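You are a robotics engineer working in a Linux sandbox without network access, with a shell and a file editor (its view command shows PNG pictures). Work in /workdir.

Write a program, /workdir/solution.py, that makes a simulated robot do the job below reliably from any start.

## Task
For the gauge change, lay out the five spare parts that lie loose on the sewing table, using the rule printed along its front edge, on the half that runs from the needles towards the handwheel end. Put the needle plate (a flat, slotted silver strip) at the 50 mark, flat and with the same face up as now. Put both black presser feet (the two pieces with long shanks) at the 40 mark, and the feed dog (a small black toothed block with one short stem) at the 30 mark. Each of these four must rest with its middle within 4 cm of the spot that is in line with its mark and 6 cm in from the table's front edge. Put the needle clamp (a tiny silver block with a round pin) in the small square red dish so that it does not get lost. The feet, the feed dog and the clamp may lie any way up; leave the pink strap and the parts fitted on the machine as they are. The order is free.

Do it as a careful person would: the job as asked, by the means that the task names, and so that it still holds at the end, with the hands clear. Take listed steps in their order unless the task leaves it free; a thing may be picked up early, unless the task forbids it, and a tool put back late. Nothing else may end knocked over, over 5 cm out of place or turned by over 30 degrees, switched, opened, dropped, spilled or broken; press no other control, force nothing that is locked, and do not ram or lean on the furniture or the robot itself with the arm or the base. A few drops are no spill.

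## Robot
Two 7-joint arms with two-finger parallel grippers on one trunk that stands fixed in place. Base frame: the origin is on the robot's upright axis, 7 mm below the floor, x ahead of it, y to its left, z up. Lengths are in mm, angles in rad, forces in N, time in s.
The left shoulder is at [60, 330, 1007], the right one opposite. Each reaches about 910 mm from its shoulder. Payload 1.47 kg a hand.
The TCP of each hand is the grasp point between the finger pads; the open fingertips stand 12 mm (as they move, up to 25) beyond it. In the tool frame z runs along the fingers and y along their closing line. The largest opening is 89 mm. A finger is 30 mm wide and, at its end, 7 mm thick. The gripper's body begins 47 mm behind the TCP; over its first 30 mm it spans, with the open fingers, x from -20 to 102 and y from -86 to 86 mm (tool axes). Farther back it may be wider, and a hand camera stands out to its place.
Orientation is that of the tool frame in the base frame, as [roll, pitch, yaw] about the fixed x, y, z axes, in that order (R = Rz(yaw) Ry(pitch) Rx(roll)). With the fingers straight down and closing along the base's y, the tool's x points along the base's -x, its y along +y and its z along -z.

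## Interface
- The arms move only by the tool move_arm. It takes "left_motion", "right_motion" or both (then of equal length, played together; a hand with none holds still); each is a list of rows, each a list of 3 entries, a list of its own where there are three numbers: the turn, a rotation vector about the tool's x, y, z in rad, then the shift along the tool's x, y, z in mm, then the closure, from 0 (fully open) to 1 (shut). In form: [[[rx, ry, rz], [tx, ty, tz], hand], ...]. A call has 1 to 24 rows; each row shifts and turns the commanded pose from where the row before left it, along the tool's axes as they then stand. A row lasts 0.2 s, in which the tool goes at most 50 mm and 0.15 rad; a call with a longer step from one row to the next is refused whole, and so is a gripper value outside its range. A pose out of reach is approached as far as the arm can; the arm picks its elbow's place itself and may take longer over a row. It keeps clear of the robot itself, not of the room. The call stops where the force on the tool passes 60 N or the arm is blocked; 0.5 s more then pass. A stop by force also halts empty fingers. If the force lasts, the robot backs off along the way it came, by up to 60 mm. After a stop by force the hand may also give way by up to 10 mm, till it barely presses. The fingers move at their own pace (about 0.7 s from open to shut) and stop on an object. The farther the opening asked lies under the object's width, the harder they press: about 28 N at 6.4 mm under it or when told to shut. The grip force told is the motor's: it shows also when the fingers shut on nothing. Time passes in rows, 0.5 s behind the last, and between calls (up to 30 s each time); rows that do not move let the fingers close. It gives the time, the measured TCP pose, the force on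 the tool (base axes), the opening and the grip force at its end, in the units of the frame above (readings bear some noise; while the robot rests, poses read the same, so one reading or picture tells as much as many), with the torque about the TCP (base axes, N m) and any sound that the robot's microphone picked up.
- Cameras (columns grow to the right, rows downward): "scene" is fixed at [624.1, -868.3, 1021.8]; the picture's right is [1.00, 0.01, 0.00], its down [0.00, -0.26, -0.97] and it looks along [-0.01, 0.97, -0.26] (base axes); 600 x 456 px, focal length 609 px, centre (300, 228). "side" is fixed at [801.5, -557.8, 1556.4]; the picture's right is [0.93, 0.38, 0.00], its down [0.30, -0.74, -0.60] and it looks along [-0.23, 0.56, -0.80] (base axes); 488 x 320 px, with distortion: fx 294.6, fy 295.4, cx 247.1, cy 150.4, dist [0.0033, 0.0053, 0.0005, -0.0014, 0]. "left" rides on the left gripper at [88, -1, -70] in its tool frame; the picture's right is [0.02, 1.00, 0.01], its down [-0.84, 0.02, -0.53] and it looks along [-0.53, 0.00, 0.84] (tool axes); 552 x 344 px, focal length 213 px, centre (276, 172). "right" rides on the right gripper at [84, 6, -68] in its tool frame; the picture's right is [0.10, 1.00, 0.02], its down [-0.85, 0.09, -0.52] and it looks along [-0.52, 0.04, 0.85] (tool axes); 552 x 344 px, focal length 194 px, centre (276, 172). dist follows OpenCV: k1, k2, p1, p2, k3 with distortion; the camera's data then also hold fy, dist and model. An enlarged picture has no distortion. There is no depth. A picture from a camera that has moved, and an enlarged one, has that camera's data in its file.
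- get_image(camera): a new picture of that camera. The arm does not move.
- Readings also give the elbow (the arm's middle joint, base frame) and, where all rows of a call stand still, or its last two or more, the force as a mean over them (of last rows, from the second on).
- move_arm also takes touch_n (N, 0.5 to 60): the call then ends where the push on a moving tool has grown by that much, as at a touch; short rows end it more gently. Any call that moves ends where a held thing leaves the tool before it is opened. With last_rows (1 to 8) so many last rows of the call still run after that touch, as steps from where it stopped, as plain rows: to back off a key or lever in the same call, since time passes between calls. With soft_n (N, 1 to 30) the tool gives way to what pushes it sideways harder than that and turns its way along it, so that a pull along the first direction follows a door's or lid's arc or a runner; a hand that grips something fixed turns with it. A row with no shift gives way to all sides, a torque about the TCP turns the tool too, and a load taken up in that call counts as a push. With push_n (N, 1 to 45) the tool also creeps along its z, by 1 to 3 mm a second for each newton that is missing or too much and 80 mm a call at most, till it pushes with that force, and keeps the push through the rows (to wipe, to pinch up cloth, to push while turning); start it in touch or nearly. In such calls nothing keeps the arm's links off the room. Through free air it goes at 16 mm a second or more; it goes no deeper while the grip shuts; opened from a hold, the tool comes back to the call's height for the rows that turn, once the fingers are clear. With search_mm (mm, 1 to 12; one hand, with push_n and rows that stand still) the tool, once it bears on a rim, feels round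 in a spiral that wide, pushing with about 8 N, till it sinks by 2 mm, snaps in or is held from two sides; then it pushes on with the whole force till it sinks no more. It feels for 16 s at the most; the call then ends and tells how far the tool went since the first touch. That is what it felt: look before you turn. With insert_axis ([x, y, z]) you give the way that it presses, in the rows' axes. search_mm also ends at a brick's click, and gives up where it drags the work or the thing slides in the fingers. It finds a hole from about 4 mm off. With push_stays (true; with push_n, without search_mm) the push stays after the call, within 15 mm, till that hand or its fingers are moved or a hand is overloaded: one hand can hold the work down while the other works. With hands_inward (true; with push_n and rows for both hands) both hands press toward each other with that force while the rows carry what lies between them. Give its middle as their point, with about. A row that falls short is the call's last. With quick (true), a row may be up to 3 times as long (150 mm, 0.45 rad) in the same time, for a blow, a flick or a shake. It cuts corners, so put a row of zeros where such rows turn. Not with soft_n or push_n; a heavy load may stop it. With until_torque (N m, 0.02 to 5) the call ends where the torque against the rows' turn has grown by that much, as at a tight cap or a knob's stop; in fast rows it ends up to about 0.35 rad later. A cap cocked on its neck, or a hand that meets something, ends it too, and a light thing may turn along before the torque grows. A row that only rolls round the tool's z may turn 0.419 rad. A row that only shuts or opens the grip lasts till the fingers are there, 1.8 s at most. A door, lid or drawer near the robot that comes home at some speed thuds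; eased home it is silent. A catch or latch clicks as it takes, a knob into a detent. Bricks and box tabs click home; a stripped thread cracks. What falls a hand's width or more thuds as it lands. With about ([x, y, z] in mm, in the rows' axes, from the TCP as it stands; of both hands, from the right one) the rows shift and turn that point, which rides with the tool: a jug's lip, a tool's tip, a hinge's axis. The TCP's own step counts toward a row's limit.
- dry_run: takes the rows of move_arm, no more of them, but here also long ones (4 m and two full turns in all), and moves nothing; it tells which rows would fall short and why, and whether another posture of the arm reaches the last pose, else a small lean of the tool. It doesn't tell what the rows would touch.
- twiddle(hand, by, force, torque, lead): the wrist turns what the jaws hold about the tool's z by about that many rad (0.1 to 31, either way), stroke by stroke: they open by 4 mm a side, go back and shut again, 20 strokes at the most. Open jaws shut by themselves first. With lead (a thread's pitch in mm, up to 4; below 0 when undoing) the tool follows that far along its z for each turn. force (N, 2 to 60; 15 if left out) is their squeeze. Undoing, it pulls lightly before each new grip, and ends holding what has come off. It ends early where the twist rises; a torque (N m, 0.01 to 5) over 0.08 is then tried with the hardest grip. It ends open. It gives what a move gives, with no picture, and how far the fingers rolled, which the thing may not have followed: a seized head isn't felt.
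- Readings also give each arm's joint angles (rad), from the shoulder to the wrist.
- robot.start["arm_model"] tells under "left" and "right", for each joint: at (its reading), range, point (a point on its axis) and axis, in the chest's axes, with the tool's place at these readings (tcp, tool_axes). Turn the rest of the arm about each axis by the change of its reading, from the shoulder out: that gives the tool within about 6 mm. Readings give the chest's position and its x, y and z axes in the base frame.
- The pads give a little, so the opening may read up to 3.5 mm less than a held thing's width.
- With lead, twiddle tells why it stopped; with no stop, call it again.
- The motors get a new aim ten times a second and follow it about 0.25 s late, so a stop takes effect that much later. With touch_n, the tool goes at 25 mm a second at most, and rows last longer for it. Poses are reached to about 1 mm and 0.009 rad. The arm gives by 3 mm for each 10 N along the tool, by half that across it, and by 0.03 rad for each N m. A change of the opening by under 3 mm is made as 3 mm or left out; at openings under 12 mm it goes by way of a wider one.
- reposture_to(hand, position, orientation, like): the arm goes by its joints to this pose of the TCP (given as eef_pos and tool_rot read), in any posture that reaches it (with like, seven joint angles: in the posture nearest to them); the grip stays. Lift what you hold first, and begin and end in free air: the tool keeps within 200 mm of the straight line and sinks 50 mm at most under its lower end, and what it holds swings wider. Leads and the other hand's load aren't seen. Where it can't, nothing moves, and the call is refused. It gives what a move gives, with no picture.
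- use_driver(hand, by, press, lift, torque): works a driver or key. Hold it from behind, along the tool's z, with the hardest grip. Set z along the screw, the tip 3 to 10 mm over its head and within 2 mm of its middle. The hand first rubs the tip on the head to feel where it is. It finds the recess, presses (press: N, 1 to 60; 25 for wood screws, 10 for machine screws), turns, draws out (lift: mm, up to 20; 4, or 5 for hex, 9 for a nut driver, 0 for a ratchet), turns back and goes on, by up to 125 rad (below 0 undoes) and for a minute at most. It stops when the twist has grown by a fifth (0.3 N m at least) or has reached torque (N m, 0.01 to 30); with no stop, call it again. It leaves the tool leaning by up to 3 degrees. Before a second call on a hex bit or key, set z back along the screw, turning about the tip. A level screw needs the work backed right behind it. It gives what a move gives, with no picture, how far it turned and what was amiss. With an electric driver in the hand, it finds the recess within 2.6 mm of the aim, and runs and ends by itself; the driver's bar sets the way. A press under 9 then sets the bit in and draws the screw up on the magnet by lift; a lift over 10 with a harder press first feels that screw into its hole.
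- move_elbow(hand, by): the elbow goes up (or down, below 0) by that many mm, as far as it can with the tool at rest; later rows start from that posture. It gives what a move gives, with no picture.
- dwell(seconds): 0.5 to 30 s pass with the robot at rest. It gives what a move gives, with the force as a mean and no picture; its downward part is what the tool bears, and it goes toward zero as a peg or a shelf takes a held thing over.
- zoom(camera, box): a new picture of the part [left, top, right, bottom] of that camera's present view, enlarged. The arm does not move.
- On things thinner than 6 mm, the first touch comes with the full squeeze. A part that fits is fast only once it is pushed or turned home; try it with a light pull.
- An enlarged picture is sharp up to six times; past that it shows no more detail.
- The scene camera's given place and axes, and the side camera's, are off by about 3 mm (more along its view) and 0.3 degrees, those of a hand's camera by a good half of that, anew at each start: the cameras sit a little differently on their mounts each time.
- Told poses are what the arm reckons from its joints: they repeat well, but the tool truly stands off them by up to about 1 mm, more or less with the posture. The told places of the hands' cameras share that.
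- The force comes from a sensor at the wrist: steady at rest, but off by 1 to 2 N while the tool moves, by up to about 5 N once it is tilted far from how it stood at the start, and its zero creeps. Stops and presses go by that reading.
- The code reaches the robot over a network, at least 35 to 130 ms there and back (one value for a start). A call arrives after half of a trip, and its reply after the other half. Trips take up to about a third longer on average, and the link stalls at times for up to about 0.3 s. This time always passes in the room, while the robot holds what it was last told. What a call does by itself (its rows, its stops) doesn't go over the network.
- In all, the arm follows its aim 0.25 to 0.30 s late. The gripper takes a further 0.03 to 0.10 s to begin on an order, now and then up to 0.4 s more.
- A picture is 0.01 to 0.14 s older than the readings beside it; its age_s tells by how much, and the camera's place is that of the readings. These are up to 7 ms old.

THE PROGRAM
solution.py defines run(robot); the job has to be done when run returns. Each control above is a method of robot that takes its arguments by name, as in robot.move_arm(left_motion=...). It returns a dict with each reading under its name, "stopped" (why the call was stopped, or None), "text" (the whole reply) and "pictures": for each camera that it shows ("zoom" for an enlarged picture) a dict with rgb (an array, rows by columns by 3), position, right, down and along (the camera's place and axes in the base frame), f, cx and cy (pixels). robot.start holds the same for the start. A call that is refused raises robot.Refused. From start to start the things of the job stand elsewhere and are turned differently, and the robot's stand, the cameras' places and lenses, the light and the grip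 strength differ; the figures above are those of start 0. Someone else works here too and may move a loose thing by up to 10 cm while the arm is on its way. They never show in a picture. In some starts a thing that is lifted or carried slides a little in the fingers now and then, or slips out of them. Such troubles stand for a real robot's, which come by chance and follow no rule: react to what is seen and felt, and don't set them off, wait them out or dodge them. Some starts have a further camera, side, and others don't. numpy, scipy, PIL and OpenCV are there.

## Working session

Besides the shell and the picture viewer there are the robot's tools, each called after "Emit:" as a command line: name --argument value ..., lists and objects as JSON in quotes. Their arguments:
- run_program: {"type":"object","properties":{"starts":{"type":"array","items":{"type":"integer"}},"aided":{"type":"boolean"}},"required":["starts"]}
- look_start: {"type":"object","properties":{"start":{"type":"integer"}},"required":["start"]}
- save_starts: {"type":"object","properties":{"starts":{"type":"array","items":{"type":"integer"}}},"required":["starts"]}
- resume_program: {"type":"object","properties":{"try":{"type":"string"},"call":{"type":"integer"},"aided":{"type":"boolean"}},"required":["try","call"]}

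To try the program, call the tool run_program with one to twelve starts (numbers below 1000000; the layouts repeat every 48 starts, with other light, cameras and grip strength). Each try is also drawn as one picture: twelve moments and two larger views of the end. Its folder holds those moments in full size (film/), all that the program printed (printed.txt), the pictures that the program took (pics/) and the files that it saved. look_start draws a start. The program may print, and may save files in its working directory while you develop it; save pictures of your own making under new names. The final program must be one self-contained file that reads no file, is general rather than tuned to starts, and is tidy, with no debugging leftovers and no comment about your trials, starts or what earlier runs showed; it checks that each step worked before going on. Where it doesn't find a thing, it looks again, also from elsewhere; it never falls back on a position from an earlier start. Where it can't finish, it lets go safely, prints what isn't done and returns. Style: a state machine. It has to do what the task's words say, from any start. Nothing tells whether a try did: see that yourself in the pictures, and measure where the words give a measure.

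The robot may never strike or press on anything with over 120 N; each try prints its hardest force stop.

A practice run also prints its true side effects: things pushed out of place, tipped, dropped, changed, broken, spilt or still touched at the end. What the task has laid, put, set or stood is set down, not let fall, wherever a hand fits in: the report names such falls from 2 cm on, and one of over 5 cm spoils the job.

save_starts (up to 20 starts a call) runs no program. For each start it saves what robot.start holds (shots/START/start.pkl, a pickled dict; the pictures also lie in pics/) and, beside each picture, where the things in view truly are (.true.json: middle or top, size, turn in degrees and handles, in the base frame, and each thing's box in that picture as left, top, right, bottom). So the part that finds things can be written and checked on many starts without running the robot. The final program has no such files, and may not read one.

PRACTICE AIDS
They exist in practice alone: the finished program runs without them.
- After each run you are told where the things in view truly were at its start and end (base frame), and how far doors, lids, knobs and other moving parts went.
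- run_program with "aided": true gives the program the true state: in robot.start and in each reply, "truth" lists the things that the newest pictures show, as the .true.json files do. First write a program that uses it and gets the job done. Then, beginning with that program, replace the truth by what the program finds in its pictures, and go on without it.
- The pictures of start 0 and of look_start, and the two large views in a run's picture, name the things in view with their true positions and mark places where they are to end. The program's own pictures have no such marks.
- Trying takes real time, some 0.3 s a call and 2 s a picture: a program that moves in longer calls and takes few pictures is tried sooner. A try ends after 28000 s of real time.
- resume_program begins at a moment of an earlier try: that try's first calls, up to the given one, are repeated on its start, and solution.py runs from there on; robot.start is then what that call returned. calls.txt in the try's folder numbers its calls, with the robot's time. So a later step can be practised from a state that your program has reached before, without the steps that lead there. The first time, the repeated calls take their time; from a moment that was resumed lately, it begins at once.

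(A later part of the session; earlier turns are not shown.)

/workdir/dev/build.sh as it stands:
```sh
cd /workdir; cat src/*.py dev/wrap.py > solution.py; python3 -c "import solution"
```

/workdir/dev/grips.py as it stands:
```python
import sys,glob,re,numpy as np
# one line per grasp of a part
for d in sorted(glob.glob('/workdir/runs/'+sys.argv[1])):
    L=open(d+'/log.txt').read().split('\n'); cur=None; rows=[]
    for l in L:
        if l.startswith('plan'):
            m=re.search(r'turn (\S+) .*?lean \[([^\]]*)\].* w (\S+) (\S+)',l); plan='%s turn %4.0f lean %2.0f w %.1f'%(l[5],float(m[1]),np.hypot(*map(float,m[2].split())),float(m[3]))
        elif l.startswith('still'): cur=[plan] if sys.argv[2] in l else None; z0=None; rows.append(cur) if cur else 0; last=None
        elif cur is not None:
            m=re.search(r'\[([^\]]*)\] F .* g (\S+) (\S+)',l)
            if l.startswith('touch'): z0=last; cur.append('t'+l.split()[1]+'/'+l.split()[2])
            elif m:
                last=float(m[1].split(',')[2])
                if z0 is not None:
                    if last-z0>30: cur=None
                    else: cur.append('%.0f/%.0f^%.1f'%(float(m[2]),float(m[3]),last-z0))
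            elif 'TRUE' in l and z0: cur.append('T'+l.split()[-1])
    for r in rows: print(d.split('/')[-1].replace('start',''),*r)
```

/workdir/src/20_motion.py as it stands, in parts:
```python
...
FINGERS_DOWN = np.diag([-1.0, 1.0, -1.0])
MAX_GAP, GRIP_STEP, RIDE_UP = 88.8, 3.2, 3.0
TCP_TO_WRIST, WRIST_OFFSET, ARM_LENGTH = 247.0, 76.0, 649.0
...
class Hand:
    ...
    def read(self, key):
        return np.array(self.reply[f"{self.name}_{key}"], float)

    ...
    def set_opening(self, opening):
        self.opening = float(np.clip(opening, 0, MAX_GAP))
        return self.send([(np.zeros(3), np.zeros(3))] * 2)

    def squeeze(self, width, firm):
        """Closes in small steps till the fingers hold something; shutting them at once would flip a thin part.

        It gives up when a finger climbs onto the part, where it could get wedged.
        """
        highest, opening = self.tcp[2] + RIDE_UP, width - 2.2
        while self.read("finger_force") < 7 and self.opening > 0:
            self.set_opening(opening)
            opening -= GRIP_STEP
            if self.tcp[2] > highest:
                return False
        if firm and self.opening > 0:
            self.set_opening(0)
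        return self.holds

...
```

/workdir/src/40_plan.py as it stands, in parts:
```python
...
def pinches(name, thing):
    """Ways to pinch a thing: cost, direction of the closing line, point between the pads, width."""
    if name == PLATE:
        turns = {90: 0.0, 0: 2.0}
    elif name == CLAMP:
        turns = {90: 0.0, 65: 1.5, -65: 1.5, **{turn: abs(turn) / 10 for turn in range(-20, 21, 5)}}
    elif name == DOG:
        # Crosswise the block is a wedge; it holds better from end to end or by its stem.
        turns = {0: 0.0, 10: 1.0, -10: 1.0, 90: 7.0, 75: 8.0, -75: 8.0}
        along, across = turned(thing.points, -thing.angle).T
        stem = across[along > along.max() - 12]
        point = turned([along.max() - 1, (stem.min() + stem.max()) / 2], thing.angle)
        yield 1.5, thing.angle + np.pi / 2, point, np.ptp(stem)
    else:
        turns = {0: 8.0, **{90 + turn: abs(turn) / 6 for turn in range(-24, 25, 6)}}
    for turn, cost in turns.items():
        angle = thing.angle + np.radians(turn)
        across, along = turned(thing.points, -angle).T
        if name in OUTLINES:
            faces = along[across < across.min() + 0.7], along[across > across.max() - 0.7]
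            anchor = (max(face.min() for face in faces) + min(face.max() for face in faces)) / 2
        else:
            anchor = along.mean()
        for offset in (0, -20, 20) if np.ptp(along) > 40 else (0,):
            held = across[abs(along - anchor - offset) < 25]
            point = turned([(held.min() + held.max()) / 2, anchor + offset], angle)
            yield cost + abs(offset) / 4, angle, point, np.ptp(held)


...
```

```bash
cd /workdir && python3 - <<'E'
p='src/20_motion.py'; s=open(p).read()
s=s.replace('''            self.set_opening(opening)
            opening -= GRIP_STEP
''','''            self.set_opening(opening if opening > NARROW_GAP else 0)
            opening -= GRIP_STEP
''')
s=s.replace("MAX_GAP, GRIP_STEP, RIDE_UP = 88.8, 3.2, 3.0","MAX_GAP, NARROW_GAP, GRIP_STEP, RIDE_UP = 88.8, 12.0, 3.2, 3.0")
open(p,'w').write(s)
p='src/40_plan.py'; s=open(p).read()
s=s.replace("it holds better from end to end or by its stem.","it holds better by its stem or from end to end.")
s=s.replace("turns = {0: 0.0, 10: 1.0, -10: 1.0, 90: 7.0, 75: 8.0, -75: 8.0}","turns = {0: 3.0, 90: 10.0}")
s=s.replace('''        yield 1.5, thing.angle + np.pi / 2, point, np.ptp(stem)
''','''        for turn in (-12, 0, 12):
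            yield abs(turn) / 8, thing.angle + np.radians(90 + turn), point, np.ptp(stem) + abs(turn) / 2
''')
open(p,'w').write(s)
E
sh dev/build.sh; python3 dev/grips.py '01[34]*' clamp | cut -c1-200; python3 dev/grips.py '01[45]*' inner | cut -c1-170
```

```text
013_1 l turn   65 lean 32 w 18.8 t-0.11/-1.23 20/18^0.1 20/26^0.1 T90 20/26^6.3 T90 20/26^16.4 T90 20/25^16.4 T90 20/26^4.2 27/0^4.2
013_10 l turn   20 lean 28 w 22.6 t1.75/-0.02 T95 20/0^1.4 17/0^1.5 14/0^1.4 11/0^1.5 8/20^1.8 8/20^1.8 T93 8/20^6.4 T93 8/20^17.2 T93 8/20^5.7 8/21^5.4 30/0^5.3
013_11 l turn   10 lean 32 w 24.8 t2.08/1.14 26/18^0.1 26/18^0.1 T90 26/18^7.5 T90 26/17^18.2 T90 26/17^18.3 T90 26/17^4.3 32/0^4.2
013_12 l turn   65 lean 32 w 19.1 t3.88/2.97 21/18^0.2 21/18^0.2 T90 21/18^6.7 T90 21/18^18.8 21/19^18.9 T90 21/17^4.7 28/0^4.7
013_13 l turn   65 lean 32 w 18.9 t1.40/-0.22 21/18^-0.1 21/17^-0.1 T90 21/18^6.2 T90 21/18^17.1 T90 21/18^3.7 28/0^3.6
013_14 l turn   65 lean 20 w 17.2 t2.40/-0.00 19/18^0.0 19/18^0.0 T90 19/18^5.2 T90 19/18^16.2 T90 19/18^16.2 T90 19/18^3.8 19/18^3.8 26/0^3.8
013_15 l turn   65 lean 32 w 17.6 t4.36/3.93 19/18^0.1 19/18^0.1 T90 19/18^7.2 T91 19/18^17.6 19/18^17.5 T90 19/18^3.9 26/0^3.9
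013_9 l turn   65 lean 20 w 16.8 t-0.01/-0.56 18/7^0.0 18/21^0.0 T90 18/21^7.5 T90 18/21^15.8 T90 18/21^15.8 T90 18/21^3.6 25/0^3.6
014_16 l turn   15 lean 24 w 22.9 t0.21/-0.49 T95 21/0^2.1 18/0^2.1 15/1^2.1 11/0^2.3 8/1^2.5 8/19^2.6 8/18^2.5 T91 8/18^6.7 T91 8/19^18.3 T91 8/19^6.7 8/19^6.7 30/0^6.7
014_17 l turn   65 lean 32 w 19.2 t0.36/-0.75 21/18^0.2 21/28^0.2 T90 21/28^6.8 T89 20/27^18.8 T89 20/26^4.7 20/27^4.6 27/0^4.4
014_18 l turn   65 lean 20 w 17.4 t-2.55/-2.65 19/18^0.1 19/26^0.1 T90 19/26^7.8 T90 19/26^17.6 T90 19/26^18.5 T90 19/26^3.9 26/0^3.8
014_19 l turn   15 lean 28 w 22.6 t3.18/0.82 24/19^0.1 24/24^0.2 T90 24/23^6.1 T91 24/22^16.6 T91 24/23^16.5 T91 24/23^3.8 24/23^3.8 31/0^3.7
014_20 l turn   65 lean 32 w 17.5 t1.56/-0.02 19/18^0.1 19/28^0.1 T89 19/28^6.7 T90 19/28^17.6 T89 19/28^18.2 T90 19/28^4.0 TNone 26/0^4.0
014_21 l turn   15 lean 28 w 22.7 t0.13/-1.24 24/16^0.1 24/27^0.1 T90 24/27^6.2 T90 24/28^17.9 T91 24/27^3.6 30/0^3.5
014_22 l turn   65 lean 32 w 19.1 t2.99/2.68 21/18^0.1 21/27^0.1 T90 21/27^7.6 T90 21/27^19.1 T90 21/28^19.2 T90 21/28^4.5 28/0^4.4
014_23 l turn    0 lean 24 w 21.0 t-1.57/-2.83 21/18^0.1 21/28^0.1 T90 21/27^6.8 T90 21/28^17.0 21/27^17.1 T90 21/28^3.5 28/0^3.4
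014_24 l turn   65 lean 20 w 17.3 t-0.15/-0.45 19/21^0.1 19/21^0.1 T90 19/21^7.4 T90 19/20^19.0 T90 19/21^3.5 26/0^3.5
014_25 l turn   15 lean 28 w 22.5 t3.75/2.49 23/17^0.2 23/27^0.2 T90 23/28^6.9 T90 23/28^18.2 T90 23/27^18.3 T90 23/27^4.0 30/0^3.9
014_16 r turn   90 lean 16 w 15.8 t0.58/-0.49 28/0^1.0 14/0^1.0 12/16^1.0 12/28^1.0 T101 12/28^7.5 T100 12/28^7.8 T100 12/27^0.8 12/28^1.0 19/0^1.0
014_17 r turn   90 lean  0 w 17.6 t-0.93/-0.75 30/0^1.1 16/0^1.0 13/2^1.0 13/16^1.0 13/28^1.0 T100 13/28^8.4 T100 13/28^9.4 T100 13/28^1.0 20/0^1.0
014_18 r turn   90 lean  8 w 14.8 t-2.34/-2.65 27/0^1.1 13/0^1.1 12/16^1.1 12/16^1.1 T100 11/16^8.2 T99 11/16^8.0 T99 11/16^1.2 18/0^1.2
014_19 r turn   90 lean 12 w 15.9 t1.79/0.82 28/0^1.0 14/0^1.0 12/19^1.0 12/20^1.0 T100 12/19^7.3 T98
014_20 r turn   90 lean  4 w 16.7 t0.57/-0.02 29/0^0.9 15/0^0.9 12/3^0.9 12/16^0.9 12/28^0.9 T100 12/28^7.7 T100 12/28^7.5 T100 12/28^1.0 19/0^1.0
014_21 r turn   90 lean  0 w 15.5 t-1.16/-1.24 28/0^1.1 13/0^1.1 12/18^1.1 12/18^1.1 T100 12/17^7.8 T100 12/17^8.1 T100 12/18^1.3 19/0^1.0
014_22 r turn   90 lean  0 w 17.3 t1.38/2.68 29/0^0.9 15/0^0.9 12/1^0.9 12/15^0.9 12/27^0.9 T100 12/28^9.3 T100 12/29^9.4 T100 12/28^0.8 20/0^0.8
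014_23 r turn   90 lean 12 w 15.2 t-2.48/-2.83 28/0^1.0 12/0^1.0 11/18^1.0 11/18^1.0 T100 11/19^8.4 T98 11/18^7.7 T98 11/18^2.9 11/18^2.9 18/0^2.6
014_24 r turn   90 lean  0 w 15.1 t-0.70/-0.45 27/0^0.8 13/0^0.8 11/3^0.8 11/21^0.7 11/21^0.7 T100 11/20^8.3 T100 11/21^9.7 T100 11/21^1.0 18/0^1.0
014_25 r turn   90 lean  4 w 15.0 t2.53/2.49 27/0^1.2 13/0^1.2 12/17^1.1 12/17^1.1 T99 12/17^8.0 T99 12/18^8.6 T100 12/18^1.2 19/0^1.2
015_23 r turn   90 lean 12 w 14.8 t-1.77/-2.59 27/0^1.1 13/0^1.0 11/19^1.0 11/18^1.0 T100 11/19^7.6 T99 11/18^7.6 T100 11/18^0.9 11/18^1.0 18/0^1.0
015_25 r turn   90 lean  8 w 14.5 t3.20/2.48 27/0^0.8 13/0^0.8 12/17^0.8 12/17^0.8 T100 12/17^7.3 T100 12/18^8.8 T100 12/18^0.8 19/0^0.5
015_9 r turn   90 lean 20 w 15.6 t-0.11/-0.36 28/0^1.0 13/0^0.9 12/2^0.9 12/21^0.9 12/21^0.9 T101 12/21^8.7 T101 12/21^7.3 T101 12/22^1.1 19/0^0.7
```

```bash
cd /workdir && ls && wc -l src/*.py dev/wrap.py && cat src/10_base.py src/20_motion.py
```

```text
dev
pics
runs
shots
solution.py
src
start0
  103 src/10_base.py
  218 src/20_motion.py
  310 src/30_vision.py
  172 src/40_plan.py
  428 src/50_job.py
   65 dev/wrap.py
 1296 total
import itertools

import cv2
import numpy as np
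from scipy import ndimage, spatial
from scipy.spatial.transform import Rotation

UP = np.array([0.0, 0.0, 1.0])
HANDS = ("left", "right")
EDGE_V = -58.0


class Table:
    """Table frame in mm: u along the rule from its zero, v inward from the line of the spots, h up."""

    def __init__(self, origin, yaw, scale):
        self.origin, self.yaw, self.scale = np.array(origin, float), yaw, scale
        c, s = np.cos(yaw), np.sin(yaw)
        self.axes = np.array([[s, -c, 0.0], [c, s, 0.0], UP])

    def to_base(self, uvh):
        return self.origin + np.asarray(uvh, float) @ self.axes

    def from_base(self, xyz):
        return (np.asarray(xyz, float) - self.origin) @ self.axes.T


def project(picture, points):
    """Pixel columns and rows of base-frame points; points behind the camera land far outside."""
    rays = np.asarray(points, float) - picture["position"]
    depth = np.maximum(rays @ picture["along"], 1e-3)
    return np.stack([picture["cx"] + picture["f"] * (rays @ picture["right"]) / depth,
                     picture["cy"] + picture["f"] * (rays @ picture["down"]) / depth], -1)


def sample(picture, image, points):
    """The image's values at a grid of base-frame points, and which of them are in view."""
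    pixels = np.clip(project(picture, points) - 0.5, -1e4, 1e4).astype(np.float32)
    rows, columns = image.shape[:2]
    inside = ((pixels >= 0) & (pixels <= [columns - 1, rows - 1])).all(-1)
    return cv2.remap(image, pixels, None, cv2.INTER_LINEAR, borderMode=cv2.BORDER_REPLICATE), inside


def white_of(rgb):
    """The colour of the bright grey surfaces among the pixels."""
    level = rgb.min(-1)
    low, high = np.percentile(level, [70, 95], method="nearest")
    return np.maximum(np.median(rgb[(level >= low) & (level <= high)], axis=0), 1.0).astype(np.float32)


def warm_masks(colour):
    """Masks of the pink and of the red pixels of a balanced picture."""
    r, g, b = np.moveaxis(cv2.GaussianBlur(colour, (0, 0), 0.8), -1, 0)
    warm = (r - g > 0.38 * r) & (r > 0.2)
    bluish = b - g > 0.17 * (r - g)
    return warm & bluish, warm & ~bluish


def level_grid(xs, ys, z):
    x, y = np.meshgrid(xs, ys)
    return np.stack([x, y, np.full_like(x, z)], -1)


def rough_table(pictures):
    """A first table frame from the pink strap, which runs under the needles, and the front edge."""
    colours = [p["rgb"] / white_of(p["rgb"]) for p in pictures]
    pinks = [warm_masks(c)[0].astype(np.float32) for c in colours]

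    def shared_pink(z):
        grid = level_grid(np.arange(150.0, 1200, 6), np.arange(-900.0, 900, 6), z)
        views = [sample(p, m, grid) for p, m in zip(pictures, pinks)]
        votes = np.sort([mask * inside for mask, inside in views], axis=0)
        return grid, votes[:-1].sum(0)

    z = max(np.arange(600.0, 920, 4), key=lambda height: shared_pink(height)[1].sum())
    grid, votes = shared_pink(z)
    strap = grid[votes > 0.5]
    if len(strap) < 40:
        return None

    grid = level_grid(np.arange(100.0, 1200, 3), np.arange(-900.0, 900, 3), z)
    near = np.linalg.norm(grid - np.median(strap, axis=0), axis=-1) < 600
    points, slopes = [], []
    for picture, colour in zip(pictures, colours):
        grey, inside = sample(picture, colour.min(-1), grid)
        dy, dx = np.gradient(cv2.GaussianBlur(grey, (0, 0), 1.0))
        steep = inside & near & (np.hypot(dx, dy) > 0.03)
        points.append(grid[steep][:, :2])
        slopes.append(np.stack([dx[steep], dy[steep]], -1))
    points, slopes = np.concatenate(points), np.concatenate(slopes)
    best = (0.0, 0.0, 0.0)
    for yaw in np.radians(np.arange(-70, 70, 0.4)):
        inward = np.array([np.cos(yaw), np.sin(yaw)])
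        rise, bins = np.histogram(points @ inward, np.arange(200, 1100, 2.0), weights=slopes @ inward)
        rise = ndimage.gaussian_filter1d(rise, 1.5)
        best = max(best, (rise.max(), yaw, bins[rise.argmax()] + 1.0))
    strength, yaw, distance = best
    table = Table([0, 0, z], yaw, 1.0)
    strap = table.from_base(strap)
    strap = strap[(strap[:, 1] > distance + 10) & (strap[:, 1] < distance + 200)]
    if strength < 5 or len(strap) < 25:
        return None
    return Table(table.to_base([np.median(strap[:, 0]) + 22, distance - EDGE_V, -5]), yaw, (z - 5) / 760)
import contextlib
from collections import namedtuple

Pose = namedtuple("Pose", "tcp lean yaw")
FINGERS_DOWN = np.diag([-1.0, 1.0, -1.0])
MAX_GAP, NARROW_GAP, GRIP_STEP, RIDE_UP = 88.8, 12.0, 3.2, 3.0
TCP_TO_WRIST, WRIST_OFFSET, ARM_LENGTH = 247.0, 76.0, 649.0
MAX_SPIN = np.radians(170)
MACHINE = np.array([
    [[-42, 78, 95], [35, 200, 240]],      # head with tension knobs
    [[35, 94, 112], [100, 200, 240]],     # key box
    [[-55, 120, 0], [50, 235, 240]],      # needles, fitted feet and lifter
    [[50, 112, 115], [270, 200, 270]],    # arm
    [[262, 100, 0], [405, 205, 240]],     # pillar
    [[268, 77, 26], [318, 105, 76]],      # stitch length dial
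    [[318, 80, 55], [420, 160, 82]],      # reverse lever
    [[405, 83, 92], [450, 217, 228]],     # handwheel
    [[405, 120, 0], [460, 260, 92]],      # belt and its guard
    [[505, 120, 0], [680, 300, 110]],     # motor control
], float)


def attitude(lean, yaw):
    """Tool axes for fingers that lean by a level vector (rad) out of the vertical, turned by yaw."""
    turn = Rotation.from_rotvec([lean[1], -lean[0], 0.0]) * Rotation.from_rotvec(yaw * UP)
    return turn.as_matrix() @ FINGERS_DOWN


def wrap(angle):
    return (angle + np.pi) % (2 * np.pi) - np.pi


def heading(angle):
    return np.array([np.cos(angle), np.sin(angle)])


def tip_depth(gap):
    """How far the fingertips stand beyond the TCP; they swing on 55 mm links."""
    return np.sqrt(55.0 ** 2 - (gap / 2 - 8.9) ** 2) - 29.7


def hand_boxes(gap):
    """The hand as boxes (low and high corner) in the tool frame; the camera sees the first five."""
    half, tip = gap / 2, tip_depth(gap)
    return np.array([
        [[-16, half, -45], [16, half + 15, tip]],
        [[-16, -half - 15, -45], [16, -half, tip]],
        [[-18, 0, -85], [18, half + 43, tip - 48]],
        [[-18, -half - 43, -85], [18, 0, tip - 48]],
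        [[-36, -48, -140], [36, 48, -50]],
        [[-58, -18, -115], [-30, 18, -72]],
        [[62, -24, -102], [110, 24, -52]],
        [[-52, -52, -300], [52, 52, -130]],
    ], float)


def box_points(boxes, count):
    steps = np.linspace(0, 1, count)
    lattice = np.stack(np.meshgrid(steps, steps, steps), -1).reshape(-1, 3)
    return boxes[:, :1] + lattice * (boxes[:, 1:] - boxes[:, :1])


def box_distance(boxes, points):
    points = points.reshape(-1, 1, 3)
    outside = np.maximum(np.maximum(boxes[:, 0] - points, points - boxes[:, 1]), 0)
    return np.sqrt(np.einsum("ijk,ijk->ij", outside, outside).min())


def clearance(table, pose, gap):
    """Distance between the hand and the sewing machine."""
    axes, hand, machine = attitude(pose.lean, pose.yaw), hand_boxes(gap), MACHINE * table.scale
    return min(box_distance(machine, table.from_base(pose.tcp + box_points(hand, 4) @ axes.T)),
               box_distance(hand, (table.to_base(box_points(machine, 2)) - pose.tcp) @ axes))


def between(start, end, step):
    """Poses from after the start up to the end, each one row from the last."""
    turn = abs(end.yaw - start.yaw) + np.linalg.norm(end.lean - start.lean)
    count = int(max(np.linalg.norm(end.tcp - start.tcp) / step, turn / 0.14)) + 1
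    return [Pose(*(a + (b - a) * i / count for a, b in zip(start, end))) for i in range(1, count + 1)]


def shifted(pose, shift):
    return pose._replace(tcp=pose.tcp + shift)


class Hand:
    """One arm with its gripper and camera."""

    def __init__(self, robot, name):
        self.robot, self.name, self.reply = robot, name, robot.start
        self.opening = MAX_GAP
        model = robot.start["arm_model"][name]
        self.shoulder = np.add(robot.start["chest position"], model["point"][0])
        picture = robot.start["pictures"][name]
        self.lens = {key: picture[key] for key in ("f", "cx", "cy")}
        self.size = np.array(picture["rgb"].shape[1::-1])
        self.mount = {key: picture[key] @ self.axes for key in ("right", "down", "along")}
        self.eye = (picture["position"] - self.tcp) @ self.axes
        self.eye_error = np.zeros(3)

    def read(self, key):
        return np.array(self.reply[f"{self.name}_{key}"], float)

    @property
    def tcp(self):
        return self.read("eef_pos")

    @property
    def axes(self):
        return Rotation.from_euler("xyz", self.read("tool_rot")).as_matrix()

    @property
    def gap(self):
        return float(self.read("finger_gap"))

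    @property
    def holds(self):
        return self.gap > 1.5 and self.read("finger_force") > 1.5

    @property
    def pose(self):
        """The measured pose; its yaw counts whole turns the way the last joint stands."""
        along = self.axes[:, 2]
        lean = along[:2] / np.sinc(np.arccos(np.clip(-along[2], -1, 1)) / np.pi)
        level = attitude(lean, 0.0).T @ self.axes
        yaw = -np.arctan2(level[1, 0], level[0, 0])
        spin = self.read("joint angles")[6] * (1 if self.name == "left" else -1)
        expected = self.bearing(self.tcp - TCP_TO_WRIST * along) + np.pi + spin
        return Pose(self.tcp, lean, expected + wrap(yaw - expected))

    def bearing(self, point):
        return np.arctan2(point[1] - self.shoulder[1], point[0] - self.shoulder[0])

    def reachable(self, tcp, lean, yaw, slack=False):
        """The pose with its yaw inside the last joint's range, or None if the arm can't take it."""
        along = attitude(lean, yaw)[:, 2]
        wrist = tcp - TCP_TO_WRIST * along
        arm = wrist - self.shoulder
        stretch = np.hypot(arm @ along, np.linalg.norm(np.cross(arm, along)) - WRIST_OFFSET)
        middle = self.bearing(wrist) + np.pi
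        spin = wrap(yaw - middle)
        if 200 < stretch < ARM_LENGTH - (6 if slack else 14) and abs(spin) < MAX_SPIN + 0.05 * slack:
            return Pose(tcp, np.asarray(lean, float), middle + spin)
        return None

    def send(self, rows, **options):
        closure = float(np.clip(1 - self.opening / MAX_GAP, 0, 1))
        rows = [[turn.tolist(), shift.tolist(), closure] for turn, shift in rows]
        for first in range(0, len(rows), 24):
            self.reply = self.robot.move_arm(**{f"{self.name}_motion": rows[first:first + 24]}, **options)
            if self.reply["stopped"]:
                return False
        return True

    def move(self, waypoints, step=40.0, **options):
        """Goes through the poses in straight lines; False if the arm was stopped on the way."""
        poses = [self.pose]
        for waypoint in waypoints:
            poses += between(poses[-1], waypoint, step)
        poses += poses[-1:] * 2
        axes = [attitude(pose.lean, pose.yaw) for pose in poses]
        return self.send([(Rotation.from_matrix(a.T @ b).as_rotvec(), a.T @ (q.tcp - p.tcp))
                          for p, q, a, b in zip(poses, poses[1:], axes, axes[1:])], **options)

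    def unwind(self):
        """Brings the arm into its untwisted, elbow-up posture, which has room to both sides."""
        joints = self.read("joint angles")
        if abs(joints[2]) > 0.5:
            with contextlib.suppress(self.robot.Refused):
                self.reply = self.robot.reposture_to(
                    hand=self.name, position=self.tcp.tolist(), orientation=self.read("tool_rot").tolist(),
                    like=[-0.4, -0.2, 0.0, joints[3], 0.0, 1.0, 0.0])

    def raise_elbow(self):
        """The reach is reckoned for a raised elbow; a rolled forearm shows that it has sunk to one side."""
        if abs(self.read("joint angles")[4]) > 0.5:
            with contextlib.suppress(self.robot.Refused):
                self.reply = self.robot.move_elbow(hand=self.name, by=200)

    def set_opening(self, opening):
        self.opening = float(np.clip(opening, 0, MAX_GAP))
        return self.send([(np.zeros(3), np.zeros(3))] * 2)

    def squeeze(self, width, firm):
        """Closes in small steps till the fingers hold something; shutting them at once would flip a thin part.

        It gives up when a finger climbs onto the part, where it could get wedged.
        """
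        highest, opening = self.tcp[2] + RIDE_UP, width - 2.2
        while self.read("finger_force") < 7 and self.opening > 0:
            self.set_opening(opening if opening > NARROW_GAP else 0)
            opening -= GRIP_STEP
            if self.tcp[2] > highest:
                return False
        if firm and self.opening > 0:
            self.set_opening(0)
        return self.holds

    def camera(self):
        """The hand camera's data as the hand now stands."""
        return dict(self.lens, position=self.tcp + self.axes @ self.eye,
                    **{key: self.axes @ axis for key, axis in self.mount.items()})

    def photograph(self, points):
        """An enlarged picture of the part of the view that holds the base-frame points."""
        pixels = project(self.camera(), points)
        low, high = np.clip(pixels.min(0), 0, self.size), np.clip(pixels.max(0), 0, self.size)
        half = self.size * max(((high - low) / self.size).max(), 1 / 6) / 2
        centre = np.clip((low + high) / 2, half, self.size - half)
        box = np.rint(np.concatenate([centre - half, centre + half])).astype(int).tolist()
        picture = dict(self.robot.zoom(camera=self.name, box=box)["pictures"]["zoom"])
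        picture["position"] = picture["position"] + self.axes @ self.eye_error
        picture["hidden"] = np.zeros(picture["rgb"].shape[:2], np.uint8)
        for part in box_points(hand_boxes(self.gap)[:5], 2):
            corners = np.clip(project(picture, self.tcp + part @ self.axes.T), -2e4, 2e4)
            cv2.fillConvexPoly(picture["hidden"], cv2.convexHull(corners.astype(np.int32)), 1)
        return picture
```

```bash
cd /workdir && cat src/30_vision.py
```

```text
from scipy import optimize

PIXEL = 0.5
VIEW_HEIGHT = 4.0
TAGS, TAG_V = range(100, 700, 100), -21.0
BED = np.array([[-112.0, 55.0], [410.0, 235.0]])
BED_HEIGHT, STRAP_HEIGHT, DISH_FLOOR, DISH_RIM = 4.0, 5.0, 4.0, 11.0
PLATE, OUTER, INNER, DOG, CLAMP, DISH = ("needle plate", "outer presser foot", "inner presser foot",
                                         "feed dog", "needle clamp", "red dish")
HEIGHTS = {PLATE: 3.0, OUTER: 30.0, INNER: 23.0, DOG: 12.0, CLAMP: 7.0, DISH: DISH_RIM}
BLACK_SIZES = {OUTER: ((55, 0), (110, 40)), INNER: ((0, 0), (38, 17)), DOG: ((40, 23), (47, 40))}
Thing = namedtuple("Thing", "middle angle points score")


def turned(points, angle):
    c, s = np.cos(angle), np.sin(angle)
    return np.asarray(points, float) @ np.array([[c, s], [-s, c]])


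def rectangle(x0, x1, y0, y1):
    return np.array([[x0, y0], [x1, y0], [x1, y1], [x0, y1]], float)


PLATE_SHAPE = [rectangle(-32.5, 32.5, -10.5, 10.5), rectangle(-17, 17, 1.2, 5.7), rectangle(-17, 17, -5.7, -1.2)]
CLAMP_SHAPE = [np.array([(-11.3, -8.2), (-2.6, -8.2), (-2.6, -1.9), (11.3, -1.9),
                         (11.3, 1.9), (-2.6, 1.9), (-2.6, 8.2), (-11.3, 8.2)])]
OUTLINES = {PLATE: (PLATE_SHAPE, 3.0, 0.01, np.radians(np.arange(0, 180, 3))),
            CLAMP: (CLAMP_SHAPE, 4.5, 0.02, np.radians(np.arange(0, 360, 6)))}


def along_sides(polygons):
    """Points about a millimetre apart on the polygons' sides, and whether their side runs along x."""
    points, lengthwise = [], []
    for polygon in polygons:
        for start, side in zip(polygon, np.roll(polygon, -1, axis=0) - polygon):
            count = int(np.linalg.norm(side)) + 1
            points += [start + side * (i + 0.5) / count for i in range(count)]
            lengthwise += [abs(side[0]) > abs(side[1])] * count
    return np.array(points), np.array(lengthwise)


def disc(diameter):
    size = int(diameter / PIXEL) | 1
    return cv2.getStructuringElement(cv2.MORPH_ELLIPSE, (size, size))


def morph(mask, operation, diameter):
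    border = int(diameter / PIXEL / 2) + 1
    result = cv2.morphologyEx(np.pad(mask.astype(np.uint8), border), operation, disc(diameter))
    return result[border:-border, border:-border] > 0


def blobs(mask, least_area):
    count, labels, stats, _ = cv2.connectedComponentsWithStats(mask.astype(np.uint8))
    return [labels == i for i in range(1, count) if stats[i, cv2.CC_STAT_AREA] * PIXEL ** 2 >= least_area]


class TopView:
    """A picture redrawn as a map of the table: columns along u, rows along v."""

    def __init__(self, table, picture, centre, half):
        self.table, self.picture, self.scale = table, picture, table.scale
        self.eye = table.from_base(picture["position"])
        self.corner = np.subtract(centre, half)
        grid = level_grid(*(low + np.arange(0, 2 * h, PIXEL) for low, h in zip(self.corner, half)), VIEW_HEIGHT)
        self.uv = grid[..., :2]
        fineness = PIXEL * picture["f"] / np.linalg.norm(self.eye - [*centre, 0])
        rgb = cv2.GaussianBlur(picture["rgb"].astype(np.float32), (0, 0), 0.4 * fineness)
        colour, inside = sample(picture, rgb, table.to_base(grid))
        self.seen = inside & (sample(picture, picture["hidden"], table.to_base(grid))[0] == 0)
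        self.colour = colour / white_of(colour[self.seen] if self.seen.any() else colour)
        self.grey = self.colour.mean(-1)
        u, v = np.moveaxis(self.uv / self.scale, -1, 0)
        machine = (v > 105) & (u > -60) | (v > 74) & (u > 255) & (u < 470)
        self.top = (v > EDGE_V + 4) & ~machine
        self.bed = ((self.uv > BED[0] * self.scale) & (self.uv < BED[1] * self.scale)).all(-1)
        self.pink, self.red = warm_masks(self.colour)
        self.silvery = self.seen & (self.colour[..., 1] > 0.78 * self.colour[..., 0]) & (self.grey > 0.28)

    def at_height(self, uv, height):
        """Where points of the map really are if they lie at that height."""
        return self.eye[:2] + (uv - self.eye[:2]) * (self.eye[2] - height) / (self.eye[2] - VIEW_HEIGHT)

    def lookup(self, image, uv):
        return ndimage.map_coordinates(image, ((uv - self.corner) / PIXEL).T[::-1], order=1, output=float)

    def shows(self, uv):
        return bool((self.lookup(self.seen, uv) > 0.5).all())

    def whole(self, blob):
        grown = morph(blob, cv2.MORPH_DILATE, 3)
        return self.seen[grown].all() and grown[1:-1, 1:-1].sum() == grown.sum()

    def covered(self, things, margin):
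        mask = np.zeros(self.seen.shape, np.uint8)
        for thing in things:
            cv2.fillConvexPoly(mask, cv2.convexHull(((thing.points - self.corner) / PIXEL).astype(np.int32)), 1)
        return morph(mask, cv2.MORPH_DILATE, 2 * margin)


def find_tags(view):
    """The rule's number tags in view, as {nominal distance from the needles: place on the map}."""
    fine, half = 8, np.array([16, 23])
    canvas = np.ones((2 * half[::-1] + 1) * fine, np.float32)
    ink = [[(0, -23), (6, -19), (6, -11.3), (-6, -11.3), (-6, -19)], rectangle(-1, 1, -30.5, -23.5),
           rectangle(-5.3, -4.7, -30.5, -23.5), rectangle(4.7, 5.3, -30.5, -23.5)]
    digits = rectangle(-4, 4, -18.5, -13)
    for shape, shade in [(shape, 0.0) for shape in ink] + [(digits, 0.4)]:
        pixels = (np.subtract(shape, (0, TAG_V)) * view.scale / PIXEL + half + 0.5) * fine
        cv2.fillConvexPoly(canvas, pixels.astype(np.int32), shade)
    template = cv2.resize(canvas, None, fx=1 / fine, fy=1 / fine, interpolation=cv2.INTER_AREA)
    likeness = cv2.matchTemplate(cv2.GaussianBlur(view.grey, (0, 0), 1.3), cv2.GaussianBlur(template, (0, 0), 1.5),
                                 cv2.TM_CCOEFF_NORMED)
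    likeness = np.pad(likeness, half[::-1, None]) * morph(view.seen, cv2.MORPH_ERODE, 22)
    tags = {}
    for mark in TAGS:
        near = likeness * (np.abs(view.uv - np.multiply((mark, TAG_V), view.scale)) < (35, 20)).all(-1)
        if near.max() > 0.75:
            weight = np.maximum(near - 0.9 * near.max(), 0)
            tags[mark] = np.tensordot(weight, view.uv, 2) / weight.sum()
    return tags


def find_strap(view):
    """Mask of the strap: its pink band with the dark cloth on both sides."""
    pink = morph(view.pink & (np.abs(view.uv[..., 0] + 20) < 70), cv2.MORPH_OPEN, 4)
    beside = cv2.dilate(pink.astype(np.uint8), np.ones((9, int(64 * view.scale / PIXEL)), np.uint8)) > 0
    cloth = morph(morph(pink | beside & (view.grey < 0.4), cv2.MORPH_CLOSE, 3), cv2.MORPH_OPEN, 6)
    return ndimage.binary_propagation(pink, mask=cloth)


def find_black(view, strap):
    """Mask of black things; whatever runs on along the table, like the bed's joint, is left out."""
    bare = cv2.morphologyEx(cv2.blur(view.grey, (9, 1)), cv2.MORPH_CLOSE, np.ones((1, int(90 / PIXEL) | 1), np.uint8))
    black = (view.grey < 0.52 * np.minimum(bare, 1.05)) & view.top & view.seen
    return black & ~morph(strap | morph(view.red, cv2.MORPH_OPEN, 3), cv2.MORPH_DILATE, 4)


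def split_known(view, blob, known):
    """Parts a blob in two where it shows a known part, unmoved, with something else against it."""
    for thing in known:
        inside = view.covered([thing], 2)
        rest = blobs(morph(blob & ~inside, cv2.MORPH_OPEN, 6), 220)
        if rest and view.lookup(blob, thing.points).mean() > 0.85:
            return [blob & inside, *rest]
    return [blob]


def outline_points(views, masks):
    """A part's points from both views, at the height where the two overlap best."""
    options = [np.vstack([view.at_height(view.uv[mask][::4], height) for view, mask in zip(views, masks)])
               for height in range(4, 24, 3)]
    return min(options, key=lambda points: np.ptp(points[:, 0]) / np.ptp(points[:, 1]))


def find_black_parts(views, blacks, known, last_seen):
    """The feet and the feed dog, told apart by their length and breadth and by where they lay before."""
    view, scale, black = views[0], views[0].scale, np.any(blacks, axis=0)
    deep = np.any([(other.grey < 0.36) & other.seen for other in views], axis=0)
    known = [known[name] for name in BLACK_SIZES if name in known]
    things, costs = [], []
    for blob in sum((split_known(view, blob, known) for blob in blobs(morph(black, cv2.MORPH_CLOSE, 4), 150)), []):
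        body = morph(blob, cv2.MORPH_OPEN, 3)
        if not any(other.whole(blob) for other in views) or (body & deep).sum() * PIXEL ** 2 < 50:
            continue
        solid = np.mean([other.at_height(view.uv[body], 10) for other in views], axis=0)
        axis = np.linalg.eigh(np.cov(solid.T))[1][:, 1]
        reach = (solid - solid.mean(0)) @ axis
        if (reach ** 3).sum() < 0:
            axis, reach = -axis, -reach
        middle = solid.mean(0) + axis * (reach.max() + reach.min()) / 2
        breadth = 2 * PIXEL * ndimage.distance_transform_edt(ndimage.binary_fill_holes(body)).max()
        size = np.array([np.ptp(reach), breadth]) / scale
        log('black', middle, size, (body & black).sum() * (PIXEL / scale) ** 2, (body & deep).sum() * PIXEL ** 2)
        area = (body & black).sum() * PIXEL ** 2
        if size[0] < 110 and size[1] > 8 and area > 220 * scale ** 2:
            points = outline_points(views, [blob & mask for mask in blacks])
            things.append(Thing(middle, np.arctan2(axis[1], axis[0]), points, area))
            costs.append([np.linalg.norm(size - np.clip(size, *limits))
                          + 3 * (np.linalg.norm(middle - last_seen.get(name, middle)) > 20)
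                          for name, limits in BLACK_SIZES.items()])
    rows, columns = optimize.linear_sum_assignment(np.reshape(costs, (-1, len(BLACK_SIZES))))
    return {list(BLACK_SIZES)[column]: things[row] for row, column in zip(rows, columns)}


def match_outline(view, name, allowed, ignored, angles=None):
    """The best fit of a flat shape to the edges in view, whichever side of them is the brighter.

    The lengthwise and the crosswise sides must both find support, so a lone line scores nothing.
    """
    shape, height, contrast, every_angle = OUTLINES[name]
    dy, dx = np.gradient(np.log(cv2.GaussianBlur(view.grey, (0, 0), 0.7) + 0.15))
    slope = (dx + 1j * dy) * morph(view.seen & ~ignored, cv2.MORPH_ERODE, 3)
    edges = ndimage.gaussian_filter(slope ** 2, 0.8) / (ndimage.gaussian_filter(abs(slope) ** 2, 0.8) + contrast ** 2)
    edges = [edges.real.astype(np.float32), edges.imag.astype(np.float32)]
    size = view.scale * (view.eye[2] - VIEW_HEIGHT) / (view.eye[2] - height)
    points, lengthwise = along_sides([polygon * size for polygon in shape])
    groups = [(points[lengthwise], -1.0), (points[~lengthwise], 1.0)]
    radius = int(np.linalg.norm(points, axis=1).max() / PIXEL) + 2

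    def misfit(pose):
        supports = [sign * heading(2 * pose[2]) @ [view.lookup(edge, pose[:2] + turned(group, pose[2])).mean()
                                                   for edge in edges] for group, sign in groups]
        return -np.sqrt(np.maximum(supports, 0).prod())

    guesses = []
    for angle in every_angle if angles is None else angles:
        aligned = cv2.addWeighted(edges[0], np.cos(2 * angle), edges[1], np.sin(2 * angle), 0)
        score = allowed
        for group, sign in groups:
            columns, rows = (np.rint(turned(group, angle) / PIXEL).astype(int) + radius).T
            kernel = np.zeros((2 * radius + 1,) * 2, np.float32)
            np.add.at(kernel, (rows, columns), sign / len(group))
            score = score * np.maximum(cv2.filter2D(aligned, -1, kernel, borderType=cv2.BORDER_CONSTANT), 0)
        guesses.append((score.max(), *view.uv.reshape(-1, 2)[score.argmax()], angle))
    spread = np.vstack([np.zeros(3), np.diag([0.5, 0.5, 0.03])])
    fits = [optimize.minimize(misfit, guess[1:], method="Nelder-Mead",
                              options=dict(initial_simplex=guess[1:] + spread, xatol=0.005, fatol=0.001))
            for guess in sorted(guesses)[-4:]]
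    best = min(fits, key=lambda fit: fit.fun)
    return Thing(view.at_height(best.x[:2], height), best.x[2],
                 view.at_height(best.x[:2] + turned(points, best.x[2]), height), -best.fun)


def find_silver(views, name, trust, ignored):
    """The plate or the clamp: the better of its two fits, or their mean where they agree."""
    fits = [match_outline(view, name, trust ** 2, mask) for view, mask in zip(views, ignored)]
    fits = [fit._replace(score=fit.score * views[0].lookup(trust, fit.middle[None])[0]) for fit in fits]
    other, best = sorted(fits, key=lambda fit: fit.score)
    log('scores', name[7:], best.score, best.middle, other.score, other.middle)
    shift = (other.middle - best.middle) / 2
    if np.linalg.norm(shift) < 2 and other.score > 0.7 * best.score:
        return best._replace(middle=best.middle + shift, points=best.points + shift)
    return best


def find_clamp(views, ground, ignored):
    """On the coloured ground of strap and dish the clamp is a grey patch; elsewhere only its outline shows."""
    view = views[0]
    metal = blobs(morph(ground & view.top & views[0].silvery & views[1].silvery, cv2.MORPH_OPEN, 2), 30)
    log('metal', [blob.sum() * PIXEL ** 2 for blob in metal])
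    if metal:
        return find_silver(views, CLAMP, 1.0 * morph(max(metal, key=np.sum), cv2.MORPH_DILATE, 14), ignored)
    clamp = find_silver(views, CLAMP, (view.top & ~ground) * np.where(view.bed, 0.8, 1.0),
                        [mask | ground for mask in ignored])
    return clamp if clamp.score > 0.43 else None


def find_things(views, known, last_seen):
    """All things of the job that lie wholly in one of two views of the same patch, and the strap's points."""
    view = views[0]
    straps = [find_strap(other) for other in views]
    blacks = [find_black(other, strap) for other, strap in zip(views, straps)]
    found = find_black_parts(views, blacks, known, last_seen)
    ignored = [ndimage.binary_propagation(morph(black & (other.grey < 0.3), cv2.MORPH_OPEN, 4), mask=black)
               | view.covered(found.values(), 1) for other, black in zip(views, blacks)]
    strap = morph(np.any(straps, axis=0), cv2.MORPH_CLOSE, 24)
    plate = find_silver(views, PLATE, 1.0 * view.top, ignored)
    if plate.score > 0.52:
        found[PLATE] = plate
        ignored = [mask | view.covered([plate], 1) for mask in ignored]
    found[DISH] = dish = find_dish(views[0]) or find_dish(views[1])
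    ground = morph(strap | view.covered([dish] if dish else [], 0), cv2.MORPH_ERODE, 5)
    found[CLAMP] = find_clamp(views, ground, ignored)
    return ({name: thing for name, thing in found.items()
             if thing and any(other.shows(thing.points) for other in views)}, view.uv[strap & view.top])


def find_dish(view, known=None):
    """The red dish, from a fit of an open square box to the outline of the red area."""
    red = morph(view.red & view.seen, cv2.MORPH_OPEN, 3)
    directions = heading(np.arange(24) * np.pi / 12)
    square = rectangle(-1, 1, -1, 1)
    for blob in sorted(blobs(morph(red, cv2.MORPH_CLOSE, 6), 1500), key=np.sum, reverse=True):
        uv = view.uv[blob]
        extent = (uv @ directions).max(0)
        free = view.lookup(morph(view.seen, cv2.MORPH_ERODE, 7), uv[(uv @ directions).argmax(0)]) > 0.5

        def misfit(x):
            outline = []
            for height, half in ((0, x[3] - 1.5), (x[4], x[3])):
                spread = (view.eye[2] - VIEW_HEIGHT) / (view.eye[2] - height)
                corners = view.eye[:2] + (x[:2] + turned(square * (half - 8), x[2]) - view.eye[:2]) * spread
                outline.append((corners @ directions).max(0) + 8 * spread)
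            excess = np.max(outline, axis=0) - extent
            size = 3 * (x[3] - known.score) if known else 0.2 * (x[3] - 38)
            return np.append(np.where(free, excess, np.minimum(excess, 0)), (size, 0.5 * (x[4] - DISH_RIM)))

        fit = min((optimize.least_squares(misfit, [*uv.mean(0), angle, 38, DISH_RIM], loss="soft_l1")
                   for angle in (0, 0.5, 1)), key=lambda result: result.cost)
        log('dish',fit.x,fit.cost,free.sum())
        if 28 < fit.x[3] < 52 and fit.cost < (300 if known else 50):
            points = along_sides([fit.x[:2] + turned(square * fit.x[3], fit.x[2])])[0]
            return Thing(fit.x[:2], fit.x[2], points, fit.x[3])
    return None


def still_there(view, name, thing):
    """Whether a slanting view shows the thing where it was last seen from above."""
    if name in OUTLINES:
        near = np.linalg.norm(view.uv - thing.middle, axis=-1) < 4
        fit = match_outline(view, name, near, ~view.seen, thing.angle + np.array([-0.05, 0.0, 0.05]))
        log('still', name, fit.score, fit.middle - thing.middle, np.degrees(fit.angle - thing.angle))
        return fit.score > (0.45 if name == PLATE else 0.25)
    spreads = (view.eye[2] - VIEW_HEIGHT) / (view.eye[2] - np.array([2.0, 15.0]))
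    outline = np.vstack([view.eye[:2] + (thing.points - view.eye[:2]) * spread for spread in spreads])
    dark = view.covered([thing._replace(points=outline)], 0) & (view.grey < 0.55)
    share = dark.sum() * PIXEL ** 2 / thing.score
    log('still', name, share)
    return share > 0.45
```

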